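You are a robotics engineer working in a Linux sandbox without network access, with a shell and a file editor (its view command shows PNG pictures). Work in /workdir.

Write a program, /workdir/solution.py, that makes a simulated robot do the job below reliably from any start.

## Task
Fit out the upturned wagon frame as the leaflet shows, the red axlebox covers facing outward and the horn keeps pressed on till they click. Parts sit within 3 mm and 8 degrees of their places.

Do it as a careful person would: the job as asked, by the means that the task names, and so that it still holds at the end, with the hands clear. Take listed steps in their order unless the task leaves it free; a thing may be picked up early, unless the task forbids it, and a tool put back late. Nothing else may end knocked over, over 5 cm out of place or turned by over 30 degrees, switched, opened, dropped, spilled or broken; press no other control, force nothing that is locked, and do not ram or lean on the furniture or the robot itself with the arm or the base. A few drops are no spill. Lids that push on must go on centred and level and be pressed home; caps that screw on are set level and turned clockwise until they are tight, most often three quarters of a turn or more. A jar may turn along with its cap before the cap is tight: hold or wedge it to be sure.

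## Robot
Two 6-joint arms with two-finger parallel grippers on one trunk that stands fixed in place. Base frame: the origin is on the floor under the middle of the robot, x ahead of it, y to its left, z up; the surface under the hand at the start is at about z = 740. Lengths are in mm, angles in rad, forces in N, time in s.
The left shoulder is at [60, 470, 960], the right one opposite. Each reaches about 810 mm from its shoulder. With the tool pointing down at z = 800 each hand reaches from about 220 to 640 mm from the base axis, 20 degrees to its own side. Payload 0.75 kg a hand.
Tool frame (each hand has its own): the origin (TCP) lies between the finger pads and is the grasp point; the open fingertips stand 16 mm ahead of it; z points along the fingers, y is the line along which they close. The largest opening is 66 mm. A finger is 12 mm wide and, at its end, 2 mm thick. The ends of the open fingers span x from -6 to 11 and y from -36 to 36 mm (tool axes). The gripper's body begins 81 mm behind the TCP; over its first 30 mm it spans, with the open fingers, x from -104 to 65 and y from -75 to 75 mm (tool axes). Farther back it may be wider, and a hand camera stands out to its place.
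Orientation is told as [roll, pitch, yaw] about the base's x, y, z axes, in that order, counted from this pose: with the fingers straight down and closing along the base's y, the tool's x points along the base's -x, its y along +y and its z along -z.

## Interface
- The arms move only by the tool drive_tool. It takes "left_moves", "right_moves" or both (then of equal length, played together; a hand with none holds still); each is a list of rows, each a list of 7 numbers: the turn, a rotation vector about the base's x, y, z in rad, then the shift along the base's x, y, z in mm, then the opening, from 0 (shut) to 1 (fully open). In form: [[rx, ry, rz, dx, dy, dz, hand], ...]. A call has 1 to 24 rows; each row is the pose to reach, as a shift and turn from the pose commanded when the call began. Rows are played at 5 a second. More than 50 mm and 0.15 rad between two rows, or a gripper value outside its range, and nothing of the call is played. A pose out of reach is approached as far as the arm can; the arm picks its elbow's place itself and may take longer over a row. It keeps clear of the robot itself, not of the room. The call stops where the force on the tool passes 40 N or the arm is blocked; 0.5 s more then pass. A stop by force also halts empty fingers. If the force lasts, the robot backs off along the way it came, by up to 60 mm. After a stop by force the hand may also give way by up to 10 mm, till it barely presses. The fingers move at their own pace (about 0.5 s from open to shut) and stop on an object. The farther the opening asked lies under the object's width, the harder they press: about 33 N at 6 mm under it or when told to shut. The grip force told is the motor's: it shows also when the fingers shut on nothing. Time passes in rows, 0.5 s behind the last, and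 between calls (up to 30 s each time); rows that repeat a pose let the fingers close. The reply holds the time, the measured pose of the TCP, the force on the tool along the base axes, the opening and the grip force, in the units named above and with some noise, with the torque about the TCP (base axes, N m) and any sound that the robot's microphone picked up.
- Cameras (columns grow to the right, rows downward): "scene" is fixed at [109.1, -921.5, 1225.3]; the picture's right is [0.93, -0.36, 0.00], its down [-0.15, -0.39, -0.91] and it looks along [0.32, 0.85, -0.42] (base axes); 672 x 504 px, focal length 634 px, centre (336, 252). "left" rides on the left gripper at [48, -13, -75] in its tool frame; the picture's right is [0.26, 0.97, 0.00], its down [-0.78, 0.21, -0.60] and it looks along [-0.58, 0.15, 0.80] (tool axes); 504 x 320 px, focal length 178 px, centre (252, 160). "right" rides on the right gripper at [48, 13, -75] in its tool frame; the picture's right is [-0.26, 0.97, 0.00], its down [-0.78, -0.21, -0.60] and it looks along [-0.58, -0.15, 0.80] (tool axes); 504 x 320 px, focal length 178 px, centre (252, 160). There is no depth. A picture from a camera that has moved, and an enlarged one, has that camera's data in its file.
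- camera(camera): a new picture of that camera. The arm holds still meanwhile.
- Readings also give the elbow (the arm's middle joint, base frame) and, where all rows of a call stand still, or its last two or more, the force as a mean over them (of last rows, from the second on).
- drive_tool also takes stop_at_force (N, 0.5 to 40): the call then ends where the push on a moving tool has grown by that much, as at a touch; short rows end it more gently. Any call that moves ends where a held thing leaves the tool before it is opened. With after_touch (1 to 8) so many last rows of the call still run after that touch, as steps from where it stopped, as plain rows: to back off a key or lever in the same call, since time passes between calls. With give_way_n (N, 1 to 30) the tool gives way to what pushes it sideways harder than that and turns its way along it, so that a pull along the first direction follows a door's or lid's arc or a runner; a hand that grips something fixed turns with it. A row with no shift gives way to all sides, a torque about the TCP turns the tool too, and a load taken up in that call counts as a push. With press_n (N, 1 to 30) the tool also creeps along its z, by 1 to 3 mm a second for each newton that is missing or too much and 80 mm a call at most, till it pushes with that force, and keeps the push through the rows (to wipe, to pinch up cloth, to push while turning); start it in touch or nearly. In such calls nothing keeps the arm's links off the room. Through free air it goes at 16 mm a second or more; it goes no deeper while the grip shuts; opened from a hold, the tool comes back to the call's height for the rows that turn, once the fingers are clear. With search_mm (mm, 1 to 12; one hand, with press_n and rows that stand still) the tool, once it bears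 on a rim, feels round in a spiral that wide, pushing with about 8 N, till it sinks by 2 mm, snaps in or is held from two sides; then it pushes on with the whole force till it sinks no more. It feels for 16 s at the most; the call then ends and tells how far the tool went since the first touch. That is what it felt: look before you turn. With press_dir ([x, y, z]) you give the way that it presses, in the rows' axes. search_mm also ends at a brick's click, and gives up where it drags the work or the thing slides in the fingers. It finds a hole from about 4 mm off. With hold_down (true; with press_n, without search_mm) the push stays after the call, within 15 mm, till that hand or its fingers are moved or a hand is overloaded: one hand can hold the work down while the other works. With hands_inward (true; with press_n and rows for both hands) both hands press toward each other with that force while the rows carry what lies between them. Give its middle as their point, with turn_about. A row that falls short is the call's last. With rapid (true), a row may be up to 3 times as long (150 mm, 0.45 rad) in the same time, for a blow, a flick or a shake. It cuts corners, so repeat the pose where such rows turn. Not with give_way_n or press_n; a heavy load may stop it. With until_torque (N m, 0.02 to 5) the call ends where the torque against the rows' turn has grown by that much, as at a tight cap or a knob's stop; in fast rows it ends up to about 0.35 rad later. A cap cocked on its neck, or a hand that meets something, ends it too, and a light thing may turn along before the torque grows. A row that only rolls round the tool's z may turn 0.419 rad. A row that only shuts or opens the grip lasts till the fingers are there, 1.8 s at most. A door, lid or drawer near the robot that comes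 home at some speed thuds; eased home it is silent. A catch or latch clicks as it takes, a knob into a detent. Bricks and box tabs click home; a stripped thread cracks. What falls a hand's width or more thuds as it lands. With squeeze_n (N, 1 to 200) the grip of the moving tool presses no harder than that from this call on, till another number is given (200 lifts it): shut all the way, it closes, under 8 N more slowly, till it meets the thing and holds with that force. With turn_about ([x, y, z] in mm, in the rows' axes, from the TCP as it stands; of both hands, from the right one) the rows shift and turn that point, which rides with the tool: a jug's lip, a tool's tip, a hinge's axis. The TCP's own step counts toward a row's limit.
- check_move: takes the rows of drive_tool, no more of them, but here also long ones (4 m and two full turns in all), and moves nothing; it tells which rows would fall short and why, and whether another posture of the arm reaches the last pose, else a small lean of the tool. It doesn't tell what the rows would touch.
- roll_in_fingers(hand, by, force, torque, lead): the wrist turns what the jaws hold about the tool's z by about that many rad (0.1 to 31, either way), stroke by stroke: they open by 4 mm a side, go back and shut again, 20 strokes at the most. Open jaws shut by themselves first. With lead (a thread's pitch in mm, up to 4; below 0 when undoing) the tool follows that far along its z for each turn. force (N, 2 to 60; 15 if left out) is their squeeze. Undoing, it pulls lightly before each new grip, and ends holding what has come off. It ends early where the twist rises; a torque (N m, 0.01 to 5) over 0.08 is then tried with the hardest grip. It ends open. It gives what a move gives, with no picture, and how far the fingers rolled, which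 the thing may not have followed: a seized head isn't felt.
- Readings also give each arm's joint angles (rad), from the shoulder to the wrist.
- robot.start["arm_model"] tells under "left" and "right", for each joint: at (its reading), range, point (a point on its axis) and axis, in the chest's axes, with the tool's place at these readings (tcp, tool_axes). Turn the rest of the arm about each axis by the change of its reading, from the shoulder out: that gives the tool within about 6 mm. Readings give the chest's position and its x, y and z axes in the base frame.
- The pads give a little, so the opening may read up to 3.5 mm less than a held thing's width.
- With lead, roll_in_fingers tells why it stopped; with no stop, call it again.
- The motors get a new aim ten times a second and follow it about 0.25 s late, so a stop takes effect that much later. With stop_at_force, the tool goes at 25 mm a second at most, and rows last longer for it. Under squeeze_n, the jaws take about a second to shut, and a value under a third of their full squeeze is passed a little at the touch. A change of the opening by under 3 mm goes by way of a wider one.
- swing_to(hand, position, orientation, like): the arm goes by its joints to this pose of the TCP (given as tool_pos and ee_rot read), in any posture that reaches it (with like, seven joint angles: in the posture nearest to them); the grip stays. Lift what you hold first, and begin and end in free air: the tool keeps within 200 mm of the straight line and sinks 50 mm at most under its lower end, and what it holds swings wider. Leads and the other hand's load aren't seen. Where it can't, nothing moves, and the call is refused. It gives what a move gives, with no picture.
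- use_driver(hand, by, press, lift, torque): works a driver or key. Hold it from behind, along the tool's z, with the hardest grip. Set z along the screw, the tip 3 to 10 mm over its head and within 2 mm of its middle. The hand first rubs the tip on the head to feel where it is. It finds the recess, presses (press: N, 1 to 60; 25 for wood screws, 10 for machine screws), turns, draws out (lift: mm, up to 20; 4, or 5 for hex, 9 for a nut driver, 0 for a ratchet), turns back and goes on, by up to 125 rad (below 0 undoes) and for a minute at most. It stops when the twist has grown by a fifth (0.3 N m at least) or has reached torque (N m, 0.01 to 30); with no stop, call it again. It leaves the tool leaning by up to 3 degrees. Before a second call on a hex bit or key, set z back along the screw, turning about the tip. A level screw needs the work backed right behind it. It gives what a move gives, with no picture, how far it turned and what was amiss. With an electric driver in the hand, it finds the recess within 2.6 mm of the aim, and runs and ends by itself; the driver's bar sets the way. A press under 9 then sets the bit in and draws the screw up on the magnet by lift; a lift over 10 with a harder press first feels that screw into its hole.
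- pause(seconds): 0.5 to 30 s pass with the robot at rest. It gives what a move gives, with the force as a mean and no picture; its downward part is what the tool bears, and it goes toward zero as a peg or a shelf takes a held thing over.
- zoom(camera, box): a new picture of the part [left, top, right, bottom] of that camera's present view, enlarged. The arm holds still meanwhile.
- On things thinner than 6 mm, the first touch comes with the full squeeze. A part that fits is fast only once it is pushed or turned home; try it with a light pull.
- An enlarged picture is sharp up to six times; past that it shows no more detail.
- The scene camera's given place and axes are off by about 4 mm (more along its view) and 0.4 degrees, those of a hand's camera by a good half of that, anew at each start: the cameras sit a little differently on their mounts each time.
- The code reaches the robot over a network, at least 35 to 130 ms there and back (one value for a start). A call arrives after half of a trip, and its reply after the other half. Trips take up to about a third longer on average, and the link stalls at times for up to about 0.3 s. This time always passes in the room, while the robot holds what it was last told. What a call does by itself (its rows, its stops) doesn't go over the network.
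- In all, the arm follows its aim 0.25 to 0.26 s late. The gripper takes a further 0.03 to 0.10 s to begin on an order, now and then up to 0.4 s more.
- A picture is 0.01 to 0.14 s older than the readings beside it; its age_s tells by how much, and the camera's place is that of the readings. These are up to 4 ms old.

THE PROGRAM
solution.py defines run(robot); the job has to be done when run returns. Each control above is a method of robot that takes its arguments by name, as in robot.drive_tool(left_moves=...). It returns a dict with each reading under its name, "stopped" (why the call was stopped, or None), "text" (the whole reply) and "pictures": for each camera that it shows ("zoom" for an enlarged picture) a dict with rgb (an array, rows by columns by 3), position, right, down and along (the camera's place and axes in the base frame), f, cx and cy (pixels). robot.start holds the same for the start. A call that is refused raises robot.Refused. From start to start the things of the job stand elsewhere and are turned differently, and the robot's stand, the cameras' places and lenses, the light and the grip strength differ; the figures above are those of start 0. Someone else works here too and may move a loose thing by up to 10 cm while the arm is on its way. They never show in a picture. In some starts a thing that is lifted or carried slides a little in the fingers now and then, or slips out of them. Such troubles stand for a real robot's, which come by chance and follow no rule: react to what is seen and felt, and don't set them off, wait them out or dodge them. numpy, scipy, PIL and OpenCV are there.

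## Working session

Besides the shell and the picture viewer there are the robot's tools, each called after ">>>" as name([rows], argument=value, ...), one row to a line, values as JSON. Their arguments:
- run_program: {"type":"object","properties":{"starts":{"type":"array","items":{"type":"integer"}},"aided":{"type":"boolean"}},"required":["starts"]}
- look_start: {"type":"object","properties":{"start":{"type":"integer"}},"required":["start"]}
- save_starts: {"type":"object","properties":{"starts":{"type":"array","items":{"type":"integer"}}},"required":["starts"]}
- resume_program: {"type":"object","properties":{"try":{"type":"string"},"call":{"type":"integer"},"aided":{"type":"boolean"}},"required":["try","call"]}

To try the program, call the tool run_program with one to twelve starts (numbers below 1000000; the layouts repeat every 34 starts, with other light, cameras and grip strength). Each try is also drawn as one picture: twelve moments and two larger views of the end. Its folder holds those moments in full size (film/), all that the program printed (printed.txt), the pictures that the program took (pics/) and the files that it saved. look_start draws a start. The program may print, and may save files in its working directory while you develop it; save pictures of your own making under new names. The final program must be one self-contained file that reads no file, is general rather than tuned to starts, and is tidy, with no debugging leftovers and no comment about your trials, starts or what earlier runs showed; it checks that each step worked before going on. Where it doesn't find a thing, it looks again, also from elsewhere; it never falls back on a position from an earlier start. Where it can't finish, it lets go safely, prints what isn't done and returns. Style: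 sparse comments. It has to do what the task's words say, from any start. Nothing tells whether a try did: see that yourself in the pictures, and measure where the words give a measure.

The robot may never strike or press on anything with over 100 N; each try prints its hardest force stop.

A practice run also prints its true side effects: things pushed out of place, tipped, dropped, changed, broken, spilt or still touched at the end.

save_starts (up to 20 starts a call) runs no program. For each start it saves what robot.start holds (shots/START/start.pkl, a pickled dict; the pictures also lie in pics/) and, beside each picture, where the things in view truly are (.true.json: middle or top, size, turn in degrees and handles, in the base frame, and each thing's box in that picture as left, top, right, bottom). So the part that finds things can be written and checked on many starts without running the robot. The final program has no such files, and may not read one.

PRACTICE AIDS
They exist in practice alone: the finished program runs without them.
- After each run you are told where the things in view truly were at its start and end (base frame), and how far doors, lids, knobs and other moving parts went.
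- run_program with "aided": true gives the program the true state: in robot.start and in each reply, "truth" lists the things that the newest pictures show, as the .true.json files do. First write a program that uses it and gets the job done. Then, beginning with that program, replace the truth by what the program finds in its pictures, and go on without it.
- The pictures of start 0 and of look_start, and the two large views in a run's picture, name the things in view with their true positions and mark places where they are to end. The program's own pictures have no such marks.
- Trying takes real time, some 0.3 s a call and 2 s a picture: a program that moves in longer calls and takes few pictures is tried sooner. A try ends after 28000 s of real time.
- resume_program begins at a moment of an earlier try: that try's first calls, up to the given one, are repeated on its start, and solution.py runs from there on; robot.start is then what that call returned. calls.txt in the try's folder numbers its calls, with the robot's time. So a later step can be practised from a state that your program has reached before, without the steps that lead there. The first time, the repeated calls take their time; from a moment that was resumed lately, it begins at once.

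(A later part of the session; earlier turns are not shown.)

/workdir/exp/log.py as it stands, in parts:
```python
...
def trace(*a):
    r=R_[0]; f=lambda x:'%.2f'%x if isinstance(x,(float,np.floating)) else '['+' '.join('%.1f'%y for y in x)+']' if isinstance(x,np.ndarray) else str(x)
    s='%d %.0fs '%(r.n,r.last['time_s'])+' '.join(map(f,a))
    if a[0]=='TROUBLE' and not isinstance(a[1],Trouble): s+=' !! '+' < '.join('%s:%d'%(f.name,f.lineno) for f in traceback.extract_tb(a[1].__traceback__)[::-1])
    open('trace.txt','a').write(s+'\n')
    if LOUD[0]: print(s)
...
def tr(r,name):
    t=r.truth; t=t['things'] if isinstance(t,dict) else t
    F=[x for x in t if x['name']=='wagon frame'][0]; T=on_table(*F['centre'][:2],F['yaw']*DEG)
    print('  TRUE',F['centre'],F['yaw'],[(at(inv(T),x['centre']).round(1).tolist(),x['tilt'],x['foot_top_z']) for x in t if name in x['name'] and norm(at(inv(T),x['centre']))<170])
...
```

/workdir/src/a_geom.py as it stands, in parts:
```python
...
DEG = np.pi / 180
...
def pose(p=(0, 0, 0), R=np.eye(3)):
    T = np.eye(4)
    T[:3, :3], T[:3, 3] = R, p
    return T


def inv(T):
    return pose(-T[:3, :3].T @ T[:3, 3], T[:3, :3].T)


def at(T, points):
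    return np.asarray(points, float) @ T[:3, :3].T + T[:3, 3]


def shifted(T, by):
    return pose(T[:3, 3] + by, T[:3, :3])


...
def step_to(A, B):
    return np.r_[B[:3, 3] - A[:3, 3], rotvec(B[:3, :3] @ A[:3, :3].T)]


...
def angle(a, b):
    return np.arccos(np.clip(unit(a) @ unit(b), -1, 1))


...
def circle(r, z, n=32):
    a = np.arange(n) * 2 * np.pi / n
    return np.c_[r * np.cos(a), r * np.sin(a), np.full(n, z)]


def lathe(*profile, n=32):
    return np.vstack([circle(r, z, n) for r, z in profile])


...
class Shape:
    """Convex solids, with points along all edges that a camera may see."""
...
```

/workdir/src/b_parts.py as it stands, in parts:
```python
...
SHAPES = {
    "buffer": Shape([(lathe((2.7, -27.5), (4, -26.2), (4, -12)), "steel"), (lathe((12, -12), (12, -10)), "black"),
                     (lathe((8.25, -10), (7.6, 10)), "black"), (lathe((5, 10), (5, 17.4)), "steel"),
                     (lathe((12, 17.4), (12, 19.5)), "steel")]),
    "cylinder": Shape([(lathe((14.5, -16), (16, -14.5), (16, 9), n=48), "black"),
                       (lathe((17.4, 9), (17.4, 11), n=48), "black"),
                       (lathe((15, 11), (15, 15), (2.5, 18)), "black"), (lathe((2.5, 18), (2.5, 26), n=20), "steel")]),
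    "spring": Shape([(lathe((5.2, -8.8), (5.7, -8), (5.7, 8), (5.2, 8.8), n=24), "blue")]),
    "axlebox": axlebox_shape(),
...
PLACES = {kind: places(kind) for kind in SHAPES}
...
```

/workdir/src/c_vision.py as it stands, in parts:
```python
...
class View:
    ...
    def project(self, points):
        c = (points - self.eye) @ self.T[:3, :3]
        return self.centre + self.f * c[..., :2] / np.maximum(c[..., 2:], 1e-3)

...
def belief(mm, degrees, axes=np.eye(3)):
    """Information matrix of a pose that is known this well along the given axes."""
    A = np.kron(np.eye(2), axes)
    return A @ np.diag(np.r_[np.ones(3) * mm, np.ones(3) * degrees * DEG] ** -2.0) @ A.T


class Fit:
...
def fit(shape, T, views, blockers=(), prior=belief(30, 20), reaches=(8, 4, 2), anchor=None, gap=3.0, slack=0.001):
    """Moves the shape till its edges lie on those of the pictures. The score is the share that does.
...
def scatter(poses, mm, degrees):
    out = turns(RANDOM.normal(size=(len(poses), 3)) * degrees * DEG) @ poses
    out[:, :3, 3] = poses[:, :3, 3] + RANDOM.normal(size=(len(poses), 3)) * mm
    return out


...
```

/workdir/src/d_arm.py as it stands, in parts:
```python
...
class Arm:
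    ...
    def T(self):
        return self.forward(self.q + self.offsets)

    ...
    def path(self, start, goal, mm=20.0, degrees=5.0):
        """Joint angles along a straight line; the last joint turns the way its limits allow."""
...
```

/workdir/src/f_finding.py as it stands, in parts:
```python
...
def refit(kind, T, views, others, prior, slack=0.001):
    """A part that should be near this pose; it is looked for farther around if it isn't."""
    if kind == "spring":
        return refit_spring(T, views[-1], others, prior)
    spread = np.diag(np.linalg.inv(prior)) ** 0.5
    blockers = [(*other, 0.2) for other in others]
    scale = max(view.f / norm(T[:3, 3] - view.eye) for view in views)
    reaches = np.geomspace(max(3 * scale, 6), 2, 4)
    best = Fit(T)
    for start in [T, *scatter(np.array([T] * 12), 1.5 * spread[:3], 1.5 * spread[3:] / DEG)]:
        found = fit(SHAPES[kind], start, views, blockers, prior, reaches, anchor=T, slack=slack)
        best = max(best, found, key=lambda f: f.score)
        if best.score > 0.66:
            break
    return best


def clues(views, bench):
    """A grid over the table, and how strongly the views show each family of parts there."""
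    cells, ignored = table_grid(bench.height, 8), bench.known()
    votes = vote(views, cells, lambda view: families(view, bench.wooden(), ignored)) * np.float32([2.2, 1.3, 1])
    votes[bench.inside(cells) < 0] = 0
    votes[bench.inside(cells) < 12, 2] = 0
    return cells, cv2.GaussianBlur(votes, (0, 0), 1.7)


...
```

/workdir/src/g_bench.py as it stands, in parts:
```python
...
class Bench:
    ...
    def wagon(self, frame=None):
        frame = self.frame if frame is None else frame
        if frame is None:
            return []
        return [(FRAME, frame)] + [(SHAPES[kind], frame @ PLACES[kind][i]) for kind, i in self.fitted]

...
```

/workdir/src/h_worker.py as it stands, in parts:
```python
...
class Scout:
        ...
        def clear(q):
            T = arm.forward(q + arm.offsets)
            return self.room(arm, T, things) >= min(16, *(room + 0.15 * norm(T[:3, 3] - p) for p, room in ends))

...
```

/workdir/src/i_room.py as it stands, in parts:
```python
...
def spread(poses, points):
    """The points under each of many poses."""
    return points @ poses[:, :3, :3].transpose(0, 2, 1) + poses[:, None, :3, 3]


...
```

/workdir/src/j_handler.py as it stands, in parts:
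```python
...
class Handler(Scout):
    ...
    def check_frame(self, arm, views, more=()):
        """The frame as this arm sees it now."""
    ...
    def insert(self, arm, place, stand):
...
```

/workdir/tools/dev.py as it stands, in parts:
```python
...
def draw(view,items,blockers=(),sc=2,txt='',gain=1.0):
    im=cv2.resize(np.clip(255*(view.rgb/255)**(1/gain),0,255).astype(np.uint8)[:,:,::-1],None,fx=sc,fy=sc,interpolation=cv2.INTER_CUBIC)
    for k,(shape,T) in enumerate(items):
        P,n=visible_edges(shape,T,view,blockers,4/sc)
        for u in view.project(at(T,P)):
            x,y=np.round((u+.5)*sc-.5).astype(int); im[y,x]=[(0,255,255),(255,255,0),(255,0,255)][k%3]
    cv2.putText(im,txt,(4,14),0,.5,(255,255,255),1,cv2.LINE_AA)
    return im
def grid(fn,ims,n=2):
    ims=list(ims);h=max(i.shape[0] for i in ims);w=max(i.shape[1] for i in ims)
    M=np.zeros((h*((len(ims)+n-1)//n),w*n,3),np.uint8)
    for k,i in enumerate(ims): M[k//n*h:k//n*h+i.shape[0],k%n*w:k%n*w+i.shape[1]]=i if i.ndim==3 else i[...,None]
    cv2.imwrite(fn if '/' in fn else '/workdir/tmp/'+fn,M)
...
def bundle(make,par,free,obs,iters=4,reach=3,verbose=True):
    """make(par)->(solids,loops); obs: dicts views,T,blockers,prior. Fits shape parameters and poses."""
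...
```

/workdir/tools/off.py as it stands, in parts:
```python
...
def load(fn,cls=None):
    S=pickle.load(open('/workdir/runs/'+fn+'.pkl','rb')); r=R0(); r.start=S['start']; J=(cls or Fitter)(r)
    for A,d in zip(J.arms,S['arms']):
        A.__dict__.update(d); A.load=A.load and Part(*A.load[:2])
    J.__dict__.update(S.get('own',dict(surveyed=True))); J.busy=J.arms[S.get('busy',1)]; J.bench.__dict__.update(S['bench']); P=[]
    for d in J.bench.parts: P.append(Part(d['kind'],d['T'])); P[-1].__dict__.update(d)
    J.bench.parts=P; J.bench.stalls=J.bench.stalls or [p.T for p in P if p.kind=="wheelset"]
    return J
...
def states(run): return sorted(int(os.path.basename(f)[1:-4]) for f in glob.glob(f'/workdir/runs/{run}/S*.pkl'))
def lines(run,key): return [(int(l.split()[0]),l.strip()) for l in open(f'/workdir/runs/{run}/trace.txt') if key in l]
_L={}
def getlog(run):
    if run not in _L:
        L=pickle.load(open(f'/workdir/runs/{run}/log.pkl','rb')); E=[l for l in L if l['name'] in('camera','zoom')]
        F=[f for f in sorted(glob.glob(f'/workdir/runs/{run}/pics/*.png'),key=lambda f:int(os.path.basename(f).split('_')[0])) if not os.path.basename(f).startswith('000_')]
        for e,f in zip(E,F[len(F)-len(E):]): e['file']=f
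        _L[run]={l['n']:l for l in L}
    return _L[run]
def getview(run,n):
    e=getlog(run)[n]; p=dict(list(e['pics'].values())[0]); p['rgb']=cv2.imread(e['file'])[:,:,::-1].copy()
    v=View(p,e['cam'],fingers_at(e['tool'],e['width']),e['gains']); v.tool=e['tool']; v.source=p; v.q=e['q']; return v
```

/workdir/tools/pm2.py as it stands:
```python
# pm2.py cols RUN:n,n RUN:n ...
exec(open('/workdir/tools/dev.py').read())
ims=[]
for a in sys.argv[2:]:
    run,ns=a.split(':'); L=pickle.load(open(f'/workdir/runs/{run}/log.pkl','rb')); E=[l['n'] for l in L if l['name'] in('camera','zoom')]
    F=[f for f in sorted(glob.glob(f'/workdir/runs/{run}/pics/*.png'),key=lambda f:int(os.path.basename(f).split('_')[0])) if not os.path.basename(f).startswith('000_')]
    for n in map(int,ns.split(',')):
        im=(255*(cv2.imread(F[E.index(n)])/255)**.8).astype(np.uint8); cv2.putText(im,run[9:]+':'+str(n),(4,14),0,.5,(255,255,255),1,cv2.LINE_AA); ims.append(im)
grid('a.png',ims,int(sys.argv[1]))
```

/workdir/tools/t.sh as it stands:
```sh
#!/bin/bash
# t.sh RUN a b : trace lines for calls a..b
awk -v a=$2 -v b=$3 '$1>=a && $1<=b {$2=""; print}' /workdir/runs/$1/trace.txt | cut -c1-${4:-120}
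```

```bash
cd /workdir; export OMP_NUM_THREADS=1; cat tools/dev.py | head -30; for s in 1 2 3 6 10 11 12; do n=$(grep "plan cylinder" runs/033_start$s/trace.txt | head -1 | cut -d' ' -f1); m=$(grep "verify cylinder" runs/033_start$s/trace.txt | head -1 | cut -d' ' -f1); echo "== $s"; tools/t.sh 033_start$s $n $m | grep -e "in hand" -e "verify cyl" | cut -c1-70 | head -7; done; python tools/pm2.py 3 033_start5:818,834,885 033_start5:807,1062,1076
```

```text
import sys,glob,json,pickle,os,time
import numpy as np,cv2
np.set_printoptions(precision=2,suppress=True,linewidth=170)
sys.path.insert(0,'/workdir/tools')
for _f in sorted(glob.glob('/workdir/src/*.py')): exec(compile(open(_f).read(),_f,'exec'))
def loadpic(fn):
    d=json.load(open(fn[:-4]+'.json')); d['rgb']=cv2.imread(fn)[:,:,::-1].copy(); return d
def draw(view,items,blockers=(),sc=2,txt='',gain=1.0):
    im=cv2.resize(np.clip(255*(view.rgb/255)**(1/gain),0,255).astype(np.uint8)[:,:,::-1],None,fx=sc,fy=sc,interpolation=cv2.INTER_CUBIC)
    for k,(shape,T) in enumerate(items):
        P,n=visible_edges(shape,T,view,blockers,4/sc)
        for u in view.project(at(T,P)):
            x,y=np.round((u+.5)*sc-.5).astype(int); im[y,x]=[(0,255,255),(255,255,0),(255,0,255)][k%3]
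    cv2.putText(im,txt,(4,14),0,.5,(255,255,255),1,cv2.LINE_AA)
    return im
def grid(fn,ims,n=2):
    ims=list(ims);h=max(i.shape[0] for i in ims);w=max(i.shape[1] for i in ims)
    M=np.zeros((h*((len(ims)+n-1)//n),w*n,3),np.uint8)
    for k,i in enumerate(ims): M[k//n*h:k//n*h+i.shape[0],k%n*w:k%n*w+i.shape[1]]=i if i.ndim==3 else i[...,None]
    cv2.imwrite(fn if '/' in fn else '/workdir/tmp/'+fn,M)
def runpics(run):
    """log entries that took a picture, with the picture"""
    L=pickle.load(open(f'/workdir/runs/{run}/log.pkl','rb'))
    E=[l for l in L if l['name'] in('camera','zoom')]
    F=[f for f in sorted(glob.glob(f'/workdir/runs/{run}/pics/*.png'),key=lambda f:int(os.path.basename(f).split('_')[0])) if not os.path.basename(f).startswith('000_')]
    assert len(E)==len(F),(len(E),len(F))
    for l,f in zip(E,F):
        l['file']=f; p=list(l['pics'].values())[0]; p['rgb']=cv2.imread(f)[:,:,::-1].copy(); l['pic']=p
    return L,E
def bundle(make,par,free,obs,iters=4,reach=3,verbose=True):
== 1
788  in hand 0.65 [-0.2 -0.1 -0.1] [0.1 -0.1 0.3]
793  in hand 0.60 [-0.2 -0.2 0.2] [-0.2 -0.3 0.2]
805  in hand 0.60 [-0.6 0.7 -1.3] [-0.7 -13.3 -0.5]
812  in hand 0.63 [0.8 -0.4 1.0] [-0.0 13.4 0.6]
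819  in hand 0.58 [-0.7 -0.2 0.9] [0.2 -0.7 0.6]
826  in hand 0.62 [-0.1 -0.0 -0.1] [0.0 -0.5 0.1]
831  verify cylinder 0 0.86 [-1.5 0.4 3.6] [0.4 -4.5 -0.0]
== 2
693  in hand 0.62 [-0.8 0.0 -0.0] [-0.2 -1.0 0.0]
696  in hand 0.63 [0.2 -0.3 -0.2] [0.9 0.4 0.1]
708  in hand 0.64 [-0.1 -0.4 0.6] [2.1 0.5 0.8]
715  in hand 0.62 [0.0 -0.1 -0.0] [0.4 0.1 -0.0]
723  in hand 0.65 [-0.2 -0.1 0.0] [0.2 -0.5 0.0]
728  verify cylinder 0 0.63 [-0.2 -0.1 1.5] [-0.2 -1.1 -0.0]
== 3
662  in hand 0.66 [-2.0 -0.6 1.1] [2.5 -3.9 1.0]
667  in hand 0.64 [-0.1 -0.1 -0.0] [0.6 -0.1 0.2]
684  in hand 0.67 [0.1 -0.2 0.0] [0.2 0.3 0.3]
694  in hand 0.68 [-0.2 0.1 -0.1] [-0.1 -0.6 -0.3]
699  verify cylinder 0 0.62 [-0.0 0.4 2.0] [-0.9 1.1 -0.0]
== 6
587  in hand 0.53 [-1.4 -0.3 2.2] [-0.7 1.3 -0.3]
590  in hand 0.55 [0.1 0.0 -0.2] [0.0 0.0 -0.2]
597  in hand 0.56 [0.0 0.0 0.2] [-0.2 0.2 0.3]
604  in hand 0.50 [0.3 -0.1 -0.3] [0.6 1.0 -0.2]
609  verify cylinder 0 0.57 [-0.6 0.1 -0.1] [1.1 -1.7 0.0]
== 10
638  in hand 0.69 [0.8 0.5 0.3] [-1.9 1.0 -1.2]
641  in hand 0.70 [0.0 0.2 -0.1] [-0.4 -0.1 -0.5]
653  in hand 0.66 [0.1 0.0 -0.0] [0.0 0.2 -0.4]
660  in hand 0.68 [-0.0 -0.0 -0.0] [0.2 -0.0 -0.2]
667  in hand 0.66 [0.0 -0.0 0.0] [0.2 0.1 -0.4]
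678  in hand 0.68 [0.0 0.0 -0.0] [0.0 -0.0 -0.4]
683  verify cylinder 0 0.77 [-0.3 0.6 2.9] [1.8 -3.8 -0.0]
== 11
578  in hand 0.69 [-0.8 0.2 -0.5] [-0.6 1.3 -0.6]
582  in hand 0.71 [-0.2 -0.1 0.3] [-0.5 0.9 -0.3]
589  in hand 0.71 [-0.1 0.0 0.1] [0.1 0.1 -0.3]
601  in hand 0.71 [0.0 -0.1 -0.0] [-0.0 0.0 -0.4]
609  in hand 0.67 [-0.0 0.0 0.0] [0.0 0.5 -0.3]
614  verify cylinder 0 0.63 [0.0 -0.3 0.3] [0.4 -0.4 -0.0]
== 12
1182  in hand 0.68 [0.0 -0.1 0.6] [-0.5 2.3 -0.2]
1185  in hand 0.63 [0.0 0.1 -0.3] [-0.0 -0.1 0.0]
1192  in hand 0.65 [0.2 0.0 -0.6] [0.0 -0.2 -0.1]
1200  in hand 0.64 [0.3 0.1 0.2] [-0.9 1.3 -0.1]
1205  verify cylinder 0 0.62 [0.2 -0.0 3.7] [-1.1 0.3 -0.0]
```

View /workdir/tmp/a.png

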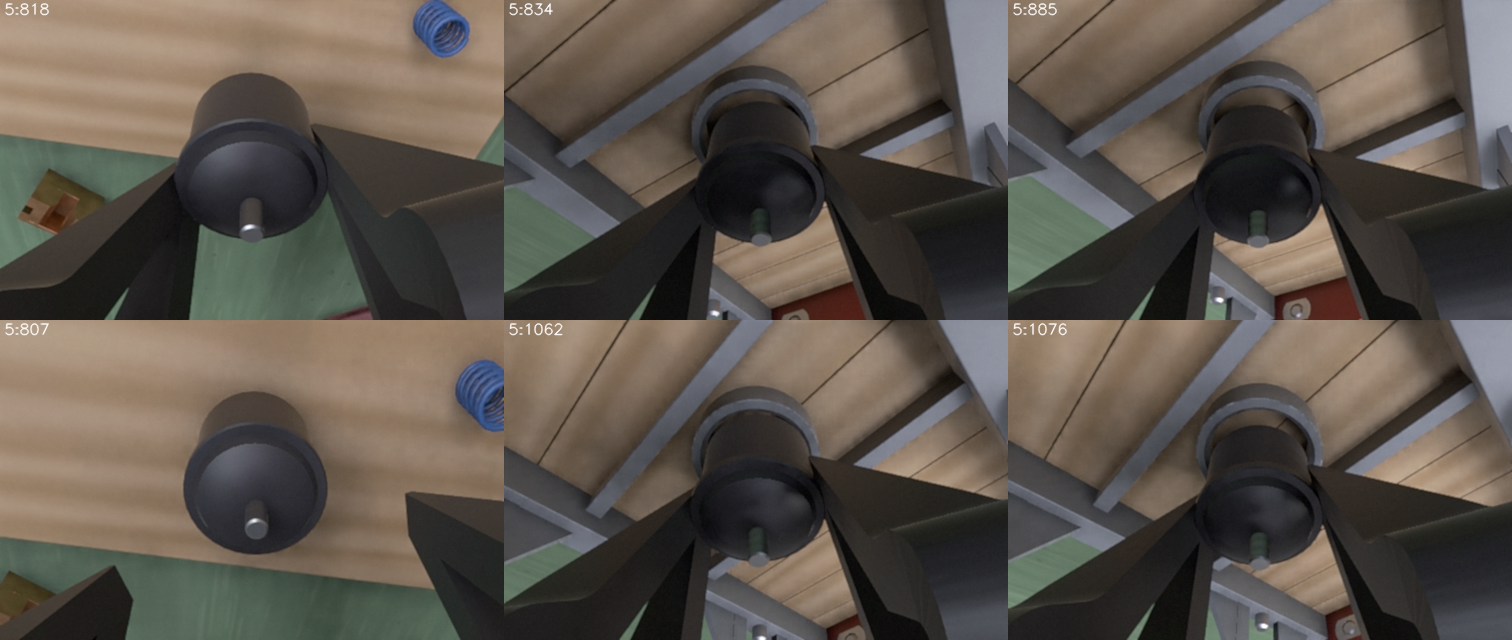

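```bash
cd /workdir; export OMP_NUM_THREADS=1; sed -n 30,70p tools/dev.py; cat > tmp/x.py <<'E'
exec(open('/workdir/tools/off.py').read())
ims=[]
for r in ['033_start%d'%s for s in (1,2,3,5,6,10)]:
    n,l=lines(r,'inspect cylinder')[0]; L=getlog(r); ns=[k for k in range(n-3,n+1) if L[k]['name']=='zoom'][-2:]
    V=[getview(r,k) for k in ns]; p=[q for q in load(f'{r}/S{states(r)[0]}').bench.parts if q.kind=='cylinder'][0]
    f=fit(SHAPES['cylinder'],shifted(p.T,p.bias*Z),V,slack=.2); 
    for v in V:
        im=draw(v,[(SHAPES['cylinder'],f.T)],sc=2,gain=1.5); u=(v.project(f.T[:3,3])*2).astype(int); x=np.clip(u[0]-200,0,1008-400);y=np.clip(u[1]-200,0,640-440)
        ims.append(im[y:y+440,x:x+400])
grid('a.png',ims[:8],4)
E
python tmp/x.py
```

```text
def bundle(make,par,free,obs,iters=4,reach=3,verbose=True):
    """make(par)->(solids,loops); obs: dicts views,T,blockers,prior. Fits shape parameters and poses."""
    par=dict(par)
    for it in range(iters):
        sol,loops=make(par); sh=Shape(sol,loops,par.get('_sp',.5))
        V=np.vstack([np.asarray(s[0],float) for s in sol]+[l[0] for l in loops])
        own=np.concatenate([np.full(len(s[0]),k) for k,s in enumerate(sol)]+[np.full(len(l[0]),-1) for l in loops])
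        D=[]
        for k in free:
            s2,l2=make({**par,k:par[k]+1e-3}); D.append((np.vstack([np.asarray(s[0],float) for s in s2]+[l[0] for l in l2])-V)/1e-3)
        D=np.array(D)
        dP=np.zeros((len(sh.P),len(free),3))
        for o in np.unique(sh.owner):
            I=np.flatnonzero(sh.owner==o);K=np.flatnonzero(own==o)
            d=V[K][None]-sh.P[I][:,None]; t=(d*sh.along[I][:,None]).sum(2); on=norm(d-t[...,None]*sh.along[I][:,None],axis=2)<1e-5
            a=np.where(on&(t<0),t,-1e9).argmax(1);b=np.where(on&(t>0),t,1e9).argmin(1);r=np.arange(len(I))
            w=(t[r,b]/(t[r,b]-t[r,a]))[:,None,None]
            dP[I]=w*D[:,K[a]].transpose(1,0,2)+(1-w)*D[:,K[b]].transpose(1,0,2)
        from scipy.spatial import cKDTree
        tree=cKDTree(sh.P)
        H=np.eye(len(free))*.5;g=np.zeros(len(free));sc=[]
        for o in obs:
            o.setdefault('anchor',o['T']); pr=o.get('prior',belief(30,20))
            F=fit(sh,o['T'],o['views'],o.get('blockers',()),pr,(reach,2),anchor=o['anchor']);T=o['T']=F.T;sc.append(F.score);o['score']=F.score
            A=np.zeros((6+len(free),)*2);B=np.zeros(6+len(free));A[:6,:6]=pr;B[:6]=pr@step_to(T,o['anchor'])
            for v in o['views']:
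                P,n=visible_edges(sh,T,v,o.get('blockers',()),2)
                if len(P)<4: continue
                W=at(T,P);u=v.project(W);off,wt=find_edges(v,u,n,reach)
                w=wt*np.exp(-.5*(off/(reach/2.5))**2);w/=w.sum(1,keepdims=True)+.15
                c=(W-v.eye)@v.T[:3,:3];d=np.c_[n,-(n*c[:,:2]).sum(1)/c[:,2]]*(v.f/c[:,2:])@v.T[:3,:3].T
                J=np.c_[d,np.cross(W-T[:3,3],d),np.einsum('nk,nfk->nf',d@T[:3,:3],dP[tree.query(P)[1]])]
                A+=J.T*w.sum(1)@J;B+=J.T@(w*off).sum(1)
            S=np.linalg.solve(A[:6,:6],np.c_[A[:6,6:],B[:6]])
            H+=A[6:,6:]-A[6:,:6]@S[:,:-1];g+=B[6:]-A[6:,:6]@S[:,-1]
        d=np.linalg.solve(H,g)
        for k,x in zip(free,d): par[k]+=x
    if verbose: print('score %.3f'%np.mean(sc),' '.join('%s=%.2f'%(k,par[k]) for k in free))
    return par,Shape(*make(par),par.get('_sp',.5))
def survey(n,run='017'):
    L,E=runpics(f'{run}_start{n}'); S=pickle.load(open(f'/workdir/runs/{run}_start{n}/S.pkl','rb'))
```

View /workdir/tmp/a.png

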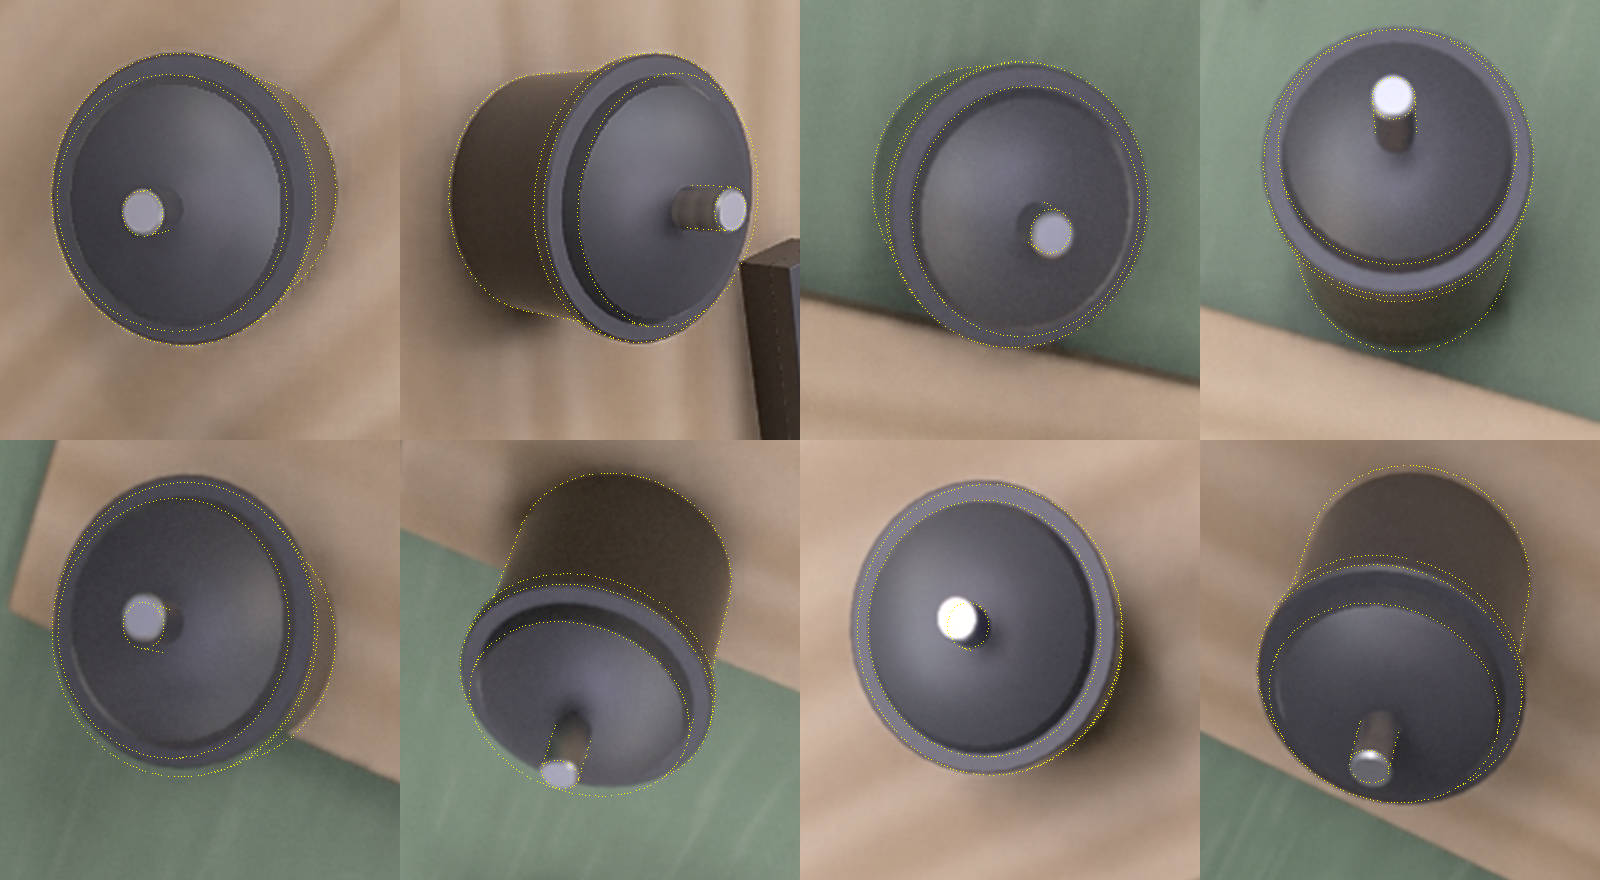

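```bash
cd /workdir; export OMP_NUM_THREADS=1; cat > tmp/cyl.py <<'E'
exec(open('/workdir/tools/off.py').read())
def make(p):
    return ([(lathe((p['r0'],p['z0']),(p['r1'],p['z1']),(p['r1'],p['z2']),n=48),'black'),(lathe((p['r2'],p['z2']),(p['r2'],p['z3']),n=48),'black'),
      (lathe((p['r3'],p['z3']),(p['r4'],p['z4']),(p['r5'],p['z5'])),'black'),(lathe((p['r5'],p['z5']),(p['r5'],p['z6']),n=20),'steel')],[(circle(p['r3']+.05,p['z3']+.01),Z)])
par=dict(r0=14.5,z0=-16,r1=16,z1=-14.5,z2=9,r2=17.4,z3=11,r3=14.7,r4=14.5,z4=15,r5=2.5,z5=18,z6=26)
sh=Shape(*make(par)); obs=[]
for r in ['033_start%d'%s for s in (1,2,3,5,6,7,10,11,12)]+['031_start%d'%s for s in (0,4,9)]:
    n,l=lines(r,'inspect cylinder')[0]; L=getlog(r); ns=[k for k in range(n-3,n+1) if L[k]['name']=='zoom'][-2:]
    p=[q for q in load(f'{r}/S{states(r)[0]}').bench.parts if q.kind=='cylinder']
    if not p or p[0].T[2,2]<.99: continue
    ns+=[x[0] for x in lines(r,'before pick cylinder')[:1]]
    for k in ns:
        v=getview(r,k); T=pose(p[0].middle); pr=belief((4,4,.7),.25); f=refit('cylinder',T,[v],[],pr); f=fit(sh,f.T,[v],prior=pr,anchor=T)
        if f.score>.45: obs.append(dict(views=[v],T=f.T,anchor=T,prior=pr))
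    _L.clear()
print(len(obs))
free=['r1','z1','z2','r2','z3','r3','r4','z4','r5','z6']
for reach in (5,3,2): par,sh=bundle(make,par,free,obs,3,reach)
print(np.round([o['score'] for o in obs],2)); print(np.round([o['T'][2,3]-o['anchor'][2,3] for o in obs],1))
ims=[]
for o in obs[:24:3]+obs[1:24:6]:
    v=o['views'][0]; im=draw(v,[(sh,o['T'])],sc=2,gain=1.5); u=(v.project(o['T'][:3,3])*2).astype(int); x=np.clip(u[0]-200,0,1008-400);y=np.clip(u[1]-200,0,640-440)
    ims.append(im[y:y+440,x:x+400])
grid('a.png',ims[4:],4)
E
python tmp/cyl.py
```

```text
29
score 0.726 r1=15.69 z1=-14.14 z2=11.45 r2=17.29 z3=11.58 r3=14.83 r4=14.27 z4=15.03 r5=2.30 z6=26.42
score 0.614 r1=15.61 z1=-14.43 z2=11.35 r2=17.35 z3=11.52 r3=14.92 r4=14.11 z4=14.68 r5=2.34 z6=26.03
score 0.625 r1=15.81 z1=-14.62 z2=11.00 r2=17.41 z3=11.17 r3=14.94 r4=14.01 z4=14.17 r5=2.36 z6=25.82
[0.65 0.63 0.61 0.59 0.61 0.55 0.65 0.62 0.6  0.67 0.59 0.56 0.59 0.6  0.56 0.62 0.68 0.61 0.64 0.6  0.68 0.68 0.67 0.65 0.66 0.6  0.68 0.65 0.6 ]
[ 0.2  0.4  0.4 -0.5 -0.3 -0.4  0.9  0.8  0.8 -0.2  0.   0.1  0.2 -0.3  0.1 -0.5 -0.2 -0.4 -0.3 -0.3 -0.2 -0.1 -0.4 -0.1 -0.3 -1.   0.2 -0.1 -0.6]
```

View /workdir/tmp/a.png

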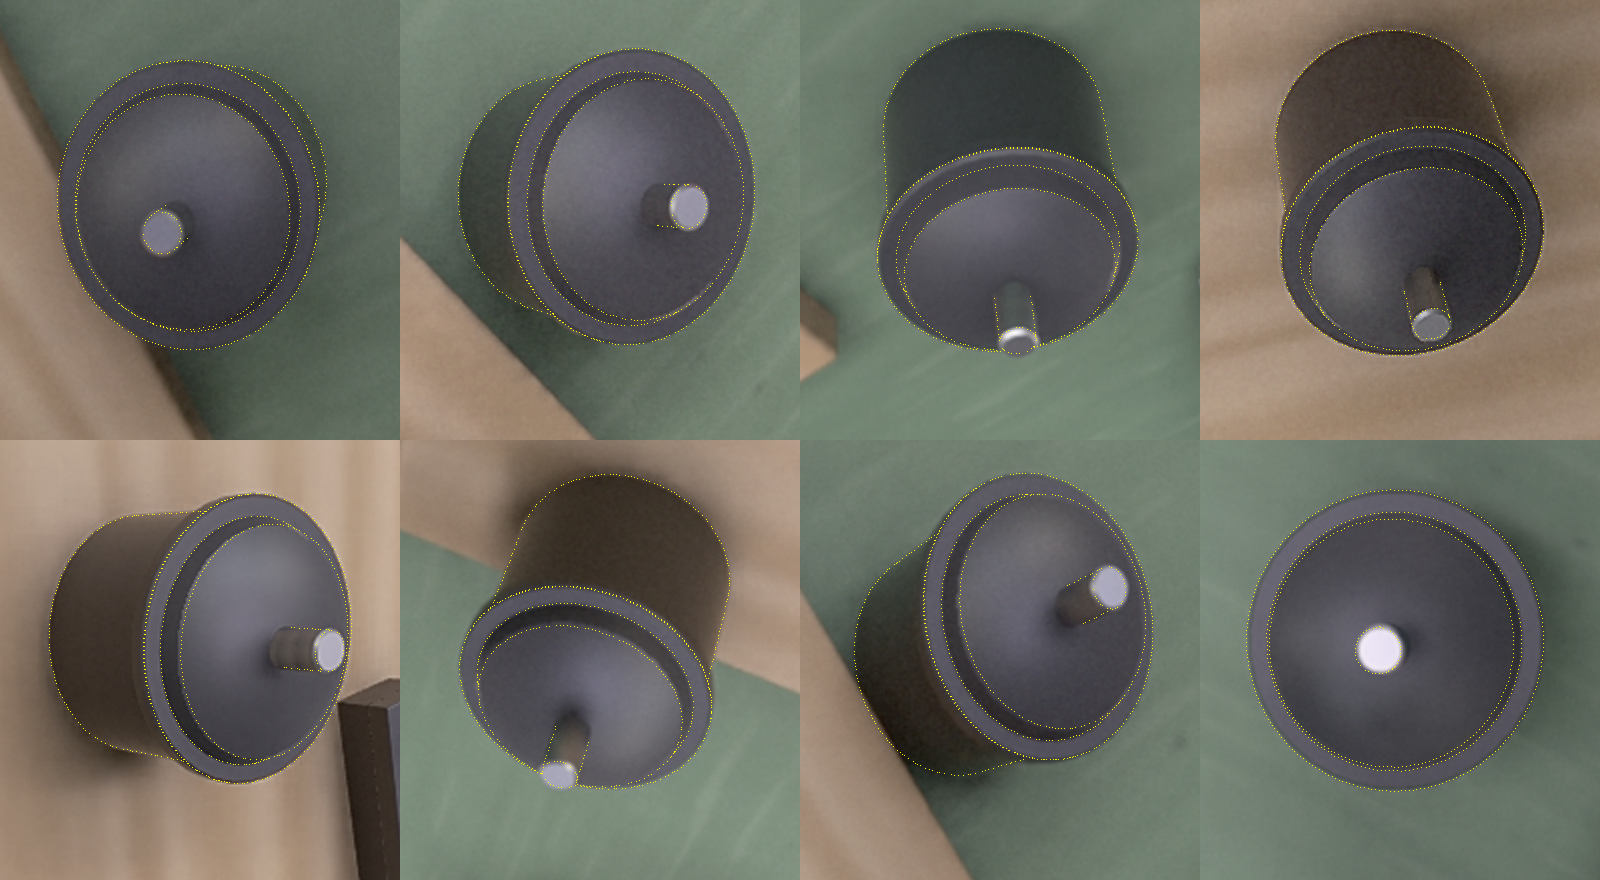

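```bash
cd /workdir; export OMP_NUM_THREADS=1; cat tools/sub.py; python - <<'E'
import sys; sys.path.insert(0,'tools')
s=open('src/b_parts.py').read()
a=s.index('    "cylinder": Shape('); b=s.index('    "spring": Shape(')
s=s[:a]+'''    "cylinder": Shape([(lathe((14.5, -16), (15.85, -14.6), (15.85, 8), n=48), "black"),
                       (lathe((15.85, 8), (17.4, 11.2), n=48), "black"),
                       (lathe((14.95, 11.2), (14, 14.2), (2.35, 18)), "black"), (lathe((2.35, 18), (2.35, 25.9), n=20), "steel")],
                      [(circle(15, 11.21), Z)]),
'''+s[b:]
open('src/b_parts.py','w').write(s)
s=open('src/f_finding.py').read()
old=s[s.index('    best = Fit(T)\n    for start in [T, *scatter(np.array([T] * 12)'):s.index('def clues')]
s=s.replace(old,'''    def merit(found):
        step = step_to(T, found.T)
        return found.score - 0.015 * min(step @ prior @ step, 6)

    best = Fit(T)
    for start in [T, *scatter(np.array([T] * 12), 1.5 * spread[:3], 1.5 * spread[3:] / DEG)]:
        best = max(best, fit(SHAPES[kind], start, views, blockers, prior, reaches, anchor=T, slack=slack), key=merit)
        if merit(best) > 0.64:
            break
    return best


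''').replace('2, 4)\n    def merit','2, 4)\n\n    def merit')
open('src/f_finding.py','w').write(s)
E
cat > tmp/x.py <<'E'
exec(open('/workdir/tools/off.py').read())
for r in ['033_start%d'%s for s in (5,1,3,6,10)]:
    n=lines(r,'plan cylinder')[0][0]; m=lines(r,'verify cylinder')[0][0]; J=load(f'{r}/S{n}'); B=J.bench
    p=[q for q in B.parts if q.kind=='cylinder'][0]; ns=[k for k,_ in lines(r,'in hand') if n<k<m][:8]; T0=None; print(r)
    for k in ns:
        v=getview(r,k); tr=[x for x in getlog(r)[k]['rep']['truth'] if 'cyl' in x['name']]
        if T0 is None: T0=Tl=inv(v.tool)@pose(at(v.tool,[3.4,0,12.5]))
        f=refit('cylinder',v.tool@Tl,[v],B.wagon(),belief((1.5,.4,1),(1.5,4,1.5),v.tool[:3,:3])); Tl=inv(v.tool)@f.T
        print('  ',k,'%.2f'%f.score,Tl[:3,3].round(1),(Tl[:2,2]/DEG).round(1),'tilt %.1f'%(angle(f.T[:3,2],Z)/DEG),tr and tr[0]['tilt'])
    _L.clear()
for r in ['033_start%d'%s for s in (1,2,3,10,12)]:
  for k,l in lines(r,'verify cylinder')[:4]:
    n=max(s for s in states(r) if s<k); J=load(f'{r}/S{n}'); B=J.bench; B.fitted.discard(('cylinder',0)); B.parts=[]; place=PLACES['cylinder'][0]; A=J.arms[1]; A.load=None
    V=[getview(r,k-1),getview(r,k)]; tr_=trace; trace=lambda *a:0
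    F=J.check_frame(A,V,[(SHAPES['cylinder'],B.frame@place)]); trace=tr_
    f=refit('cylinder',F@place,V[1:],B.wagon(F),belief(.6+2*Z,3)); print(r,k,'%.2f'%f.score,f.count,step_to(f.T,F@place)[:3].round(1),l[-50:])
  _L.clear()
E
python tmp/x.py
```

```text
def sub(f,*pairs):
    f=f if '/' in f else '/workdir/src/'+f; s=open(f).read()
    for a,b in pairs:
        assert a in s,(f,a); s=s.replace(a,b)
    open(f,'w').write(s)
def between(f,a,b,new):
    f=f if '/' in f else '/workdir/src/'+f; s=open(f).read(); i=s.index(a); j=s.index(b,i+1) if b else len(s)
    open(f,'w').write(s[:i]+new+s[j:])
033_start5
   818 0.71 [ 5.4  0.  11.4] [-6.9 -0.3] tilt 0.3 0
   822 0.67 [ 5.5  0.  11.2] [-7.3  0. ] tilt 1.4 2
   834 0.63 [ 5.5  0.  11.2] [-7.8 -0.1] tilt 3.3 4
   846 0.61 [ 5.5  0.  11.1] [-7.5 -0.2] tilt 3.5 4
   854 0.64 [ 5.6 -0.  11.1] [-8.2  0.3] tilt 3.1 4
   857 0.65 [ 5.5  0.  11.2] [-7.7  0. ] tilt 3.2 4
   864 0.64 [ 5.6  0.  11.1] [-7.8 -0.1] tilt 0.4 1
   871 0.64 [ 5.6  0.  11. ] [-7.7 -0. ] tilt 2.7 3
033_start1
   788 0.86 [ 2.6  0.  14.1] [17.2 -0.7] tilt 0.8 0
   793 0.82 [ 2.5 -0.1 14.3] [17.  -0.4] tilt 0.5 0
   805 0.82 [ 2.5 -0.1 14.3] [17.  -0.3] tilt 1.1 0
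   812 0.83 [ 2.5 -0.  14.3] [17.1 -0.6] tilt 14.2 14
   819 0.81 [ 2.5 -0.1 14.4] [16.8 -0.3] tilt 1.1 1
   826 0.82 [ 2.4 -0.1 14.4] [17.2 -0.2] tilt 0.8 1
033_start3
   662 0.80 [ 3.7 -0.1 13. ] [17.2  0. ] tilt 0.7 1
   667 0.78 [ 3.6 -0.  13.2] [17.  -0.1] tilt 0.5 0
   684 0.77 [ 3.5 -0.1 13.3] [17.1  0.1] tilt 5.6 5
   694 0.78 [ 3.4 -0.1 13.3] [17.6  0.2] tilt 5.5 5
033_start6
   587 0.73 [ 2.7  0.  12.6] [-8.5 -0.2] tilt 4.9 5
   590 0.60 [ 2.7 -0.  12.7] [-8.5 -0.3] tilt 0.3 0
   597 0.63 [ 2.8  0.1 12.7] [-8.6 -0.5] tilt 1.3 1
   604 0.65 [ 2.8 -0.1 12.4] [-8.4  0.2] tilt 2.2 2
033_start10
   638 0.83 [7.2 0.1 8.5] [25.5 -0.6] tilt 0.2 0
   641 0.84 [7.2 0.  8.5] [25.4 -0.4] tilt 0.5 0
   653 0.84 [ 7.  -0.1  8.7] [25.6 -0.1] tilt 3.9 4
   660 0.85 [ 7.  -0.1  8.7] [25.6 -0. ] tilt 4.0 4
   667 0.85 [ 7.  -0.1  8.7] [25.6 -0. ] tilt 3.7 4
   678 0.83 [ 7.  -0.1  8.8] [25.5  0. ] tilt 3.0 3
033_start1 831 0.81 415 [0.3 0.1 0.1] ify cylinder 0 0.86 [-1.5 0.4 3.6] [0.4 -4.5 -0.0]
033_start1 834 0.75 386 [ 0.3 -0.1  0.7] ify cylinder 0 0.60 [-0.5 -0.1 0.5] [2.1 -0.1 0.0]
033_start1 1779 0.87 406 [0.1 0.6 0.2] rify cylinder 0 0.90 [-0.6 1.2 3.9] [0.5 -4.2 0.0]
033_start1 1782 0.75 385 [0.3 0.4 0. ] fy cylinder 0 0.64 [-0.1 0.9 -0.1] [-0.9 -1.3 0.0]
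033_start2 728 0.81 423 [-0.5  0.2 -0. ] y cylinder 0 0.63 [-0.2 -0.1 1.5] [-0.2 -1.1 -0.0]
033_start2 1828 0.85 400 [-0.8  0.1  0.2] ify cylinder 0 0.86 [-0.6 -1.0 3.4] [0.8 1.6 -0.0]
033_start2 1831 0.75 398 [-0.3  0.2  0.6] ify cylinder 0 0.65 [-0.3 -0.0 1.3] [-2.0 1.1 0.0]
033_start2 1991 0.86 398 [-0.7  0.1  0.1] ify cylinder 0 0.89 [-0.5 -1.0 3.5] [0.7 1.7 -0.0]
033_start3 699 0.81 419 [-0.1  0.4 -0.1] ify cylinder 0 0.62 [-0.0 0.4 2.0] [-0.9 1.1 -0.0]
033_start3 1393 0.73 365 [-0.2  0.5  0.6] erify cylinder 0 0.57 [0.5 0.3 0.6] [1.1 -1.3 0.0]
033_start3 1606 0.79 363 [-0.5 -0.1  0.8] rify cylinder 0 0.62 [-0.5 0.8 1.4] [0.6 -0.4 0.0]
033_start3 1651 0.78 372 [-0.7 -0.2  0.5] y cylinder 0 0.62 [-0.7 -0.8 2.7] [-0.3 -4.7 -0.0]
033_start10 683 0.83 426 [-0.5 -0.2 -0.2] ify cylinder 0 0.77 [-0.3 0.6 2.9] [1.8 -3.8 -0.0]
033_start10 686 0.66 390 [-0.3 -0.1  0.3] ify cylinder 0 0.62 [0.3 0.4 0.9] [-0.3 -2.6 -0.0]
033_start10 1487 0.77 371 [-0.4 -0.3 -0.1] ify cylinder 0 0.62 [0.5 0.9 2.7] [-0.7 -3.9 -0.0]
033_start10 1490 0.78 379 [-0.4 -0.3  0.7] ify cylinder 0 0.63 [-0.1 -0.4 0.6] [2.0 0.5 -0.0]
033_start12 1205 0.80 362 [0.2 0.2 0.4] ify cylinder 0 0.62 [0.2 -0.0 3.7] [-1.1 0.3 -0.0]
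033_start12 1208 0.80 367 [ 0.2 -0.   0.9] erify cylinder 0 0.69 [0.7 0.5 1.5] [0.7 0.1 -0.0]
033_start12 1805 0.87 406 [ 0.2  0.2 -0.5] ify cylinder 0 0.85 [-0.0 0.4 2.1] [-0.4 -1.2 0.0]
```

```bash
cd /workdir; export OMP_NUM_THREADS=1; cat > tools/stats.py <<'E'
import sys,re,numpy as np,collections
np.set_printoptions(precision=2,suppress=True,linewidth=170)
S=collections.defaultdict(list)
vec=lambda l:[np.array(m.split(),float) for m in re.findall(r'\[([^\]]*)\]',l)]
for r in sys.argv[1:]:
    cur=None
    for l in open(f'{r}/trace.txt'):
        w=l.split()
        if w[2]=='plan' and w[5]!='inf': cur=dict(kind=w[3],lu=0,pr=0,t0=int(w[1][:-1]),ih=[],sc=[],at=r[-7:]+':'+w[0]); last=''
        if not cur: continue
        if w[2]=='lined': cur['lu']+=1
        if w[2]=='press' and last=='lined': cur['pr']+=1
        if w[2]=='in': cur['ih'].append(np.concatenate(vec(l))); cur['sc'].append(float(w[4]))
        if w[2] in('verify','TROUBLE'):
            cur['t']=int(w[1][:-1])-cur['t0']
            if cur['lu']: S[cur['kind']].append(cur)
            cur=None
        last=w[2]
for k,C in S.items():
    ih=np.array([x for c in C for x in c['ih'][1:]])
    print(k,len(C),'lineups',np.bincount([c['lu'] for c in C]),'presses',np.bincount([c['pr'] for c in C]),'t %.0f'%np.mean([c['t'] for c in C]),'score',np.quantile([s for c in C for s in c['sc']],[0,.05,.5]),'\n   jitter90',np.quantile(abs(ih),.9,axis=0),[c['at'] for c in C if c['pr']>1])
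E
python tools/stats.py runs/033_start*; python tools/pm2.py 3 033_start1:1637,1662,1703 033_start1:1627,1751,1761
```

```text
buffer 42 lineups [ 0 30  9  2  0  0  1] presses [ 0 40  2] t 54 score [0.63 0.73 0.84] 
   jitter90 [0.2  0.1  0.3  0.2  2.53 0.3 ] ['_start2:1892', '_start7:353']
cylinder 10 lineups [0 3 3 2 0 0 0 0 0 0 0 1 1] presses [0 8 1 0 1] t 76 score [0.42 0.48 0.59] 
   jitter90 [1.5  0.7  1.14 1.2  3.88 0.5 ] ['_start5:804', '_start5:1038']
spring 31 lineups [ 0 25  5  0  1] presses [ 0 31] t 58 score [0.14 0.73 0.95] 
   jitter90 [0.3 0.1 0.2 0.3 1.7 0.1] []
axlebox 28 lineups [ 0 20  6  1  1] presses [ 0 28] t 53 score [0.78 0.79 0.86] 
   jitter90 [0.16 0.1  0.2  0.7  0.46 0.3 ] []
wheelset 14 lineups [ 0 13  1] presses [ 0 14] t 53 score [0.74 0.76 0.83] 
   jitter90 [0.2 0.1 0.5 0.2 0.6 0.1] []
keep 28 lineups [ 0 22  5  0  1] presses [ 0 27  0  0  1] t 50 score [0.63 0.69 0.78] 
   jitter90 [0.4 0.1 0.6 0.7 1.3 0.3] ['_start1:1603']
```

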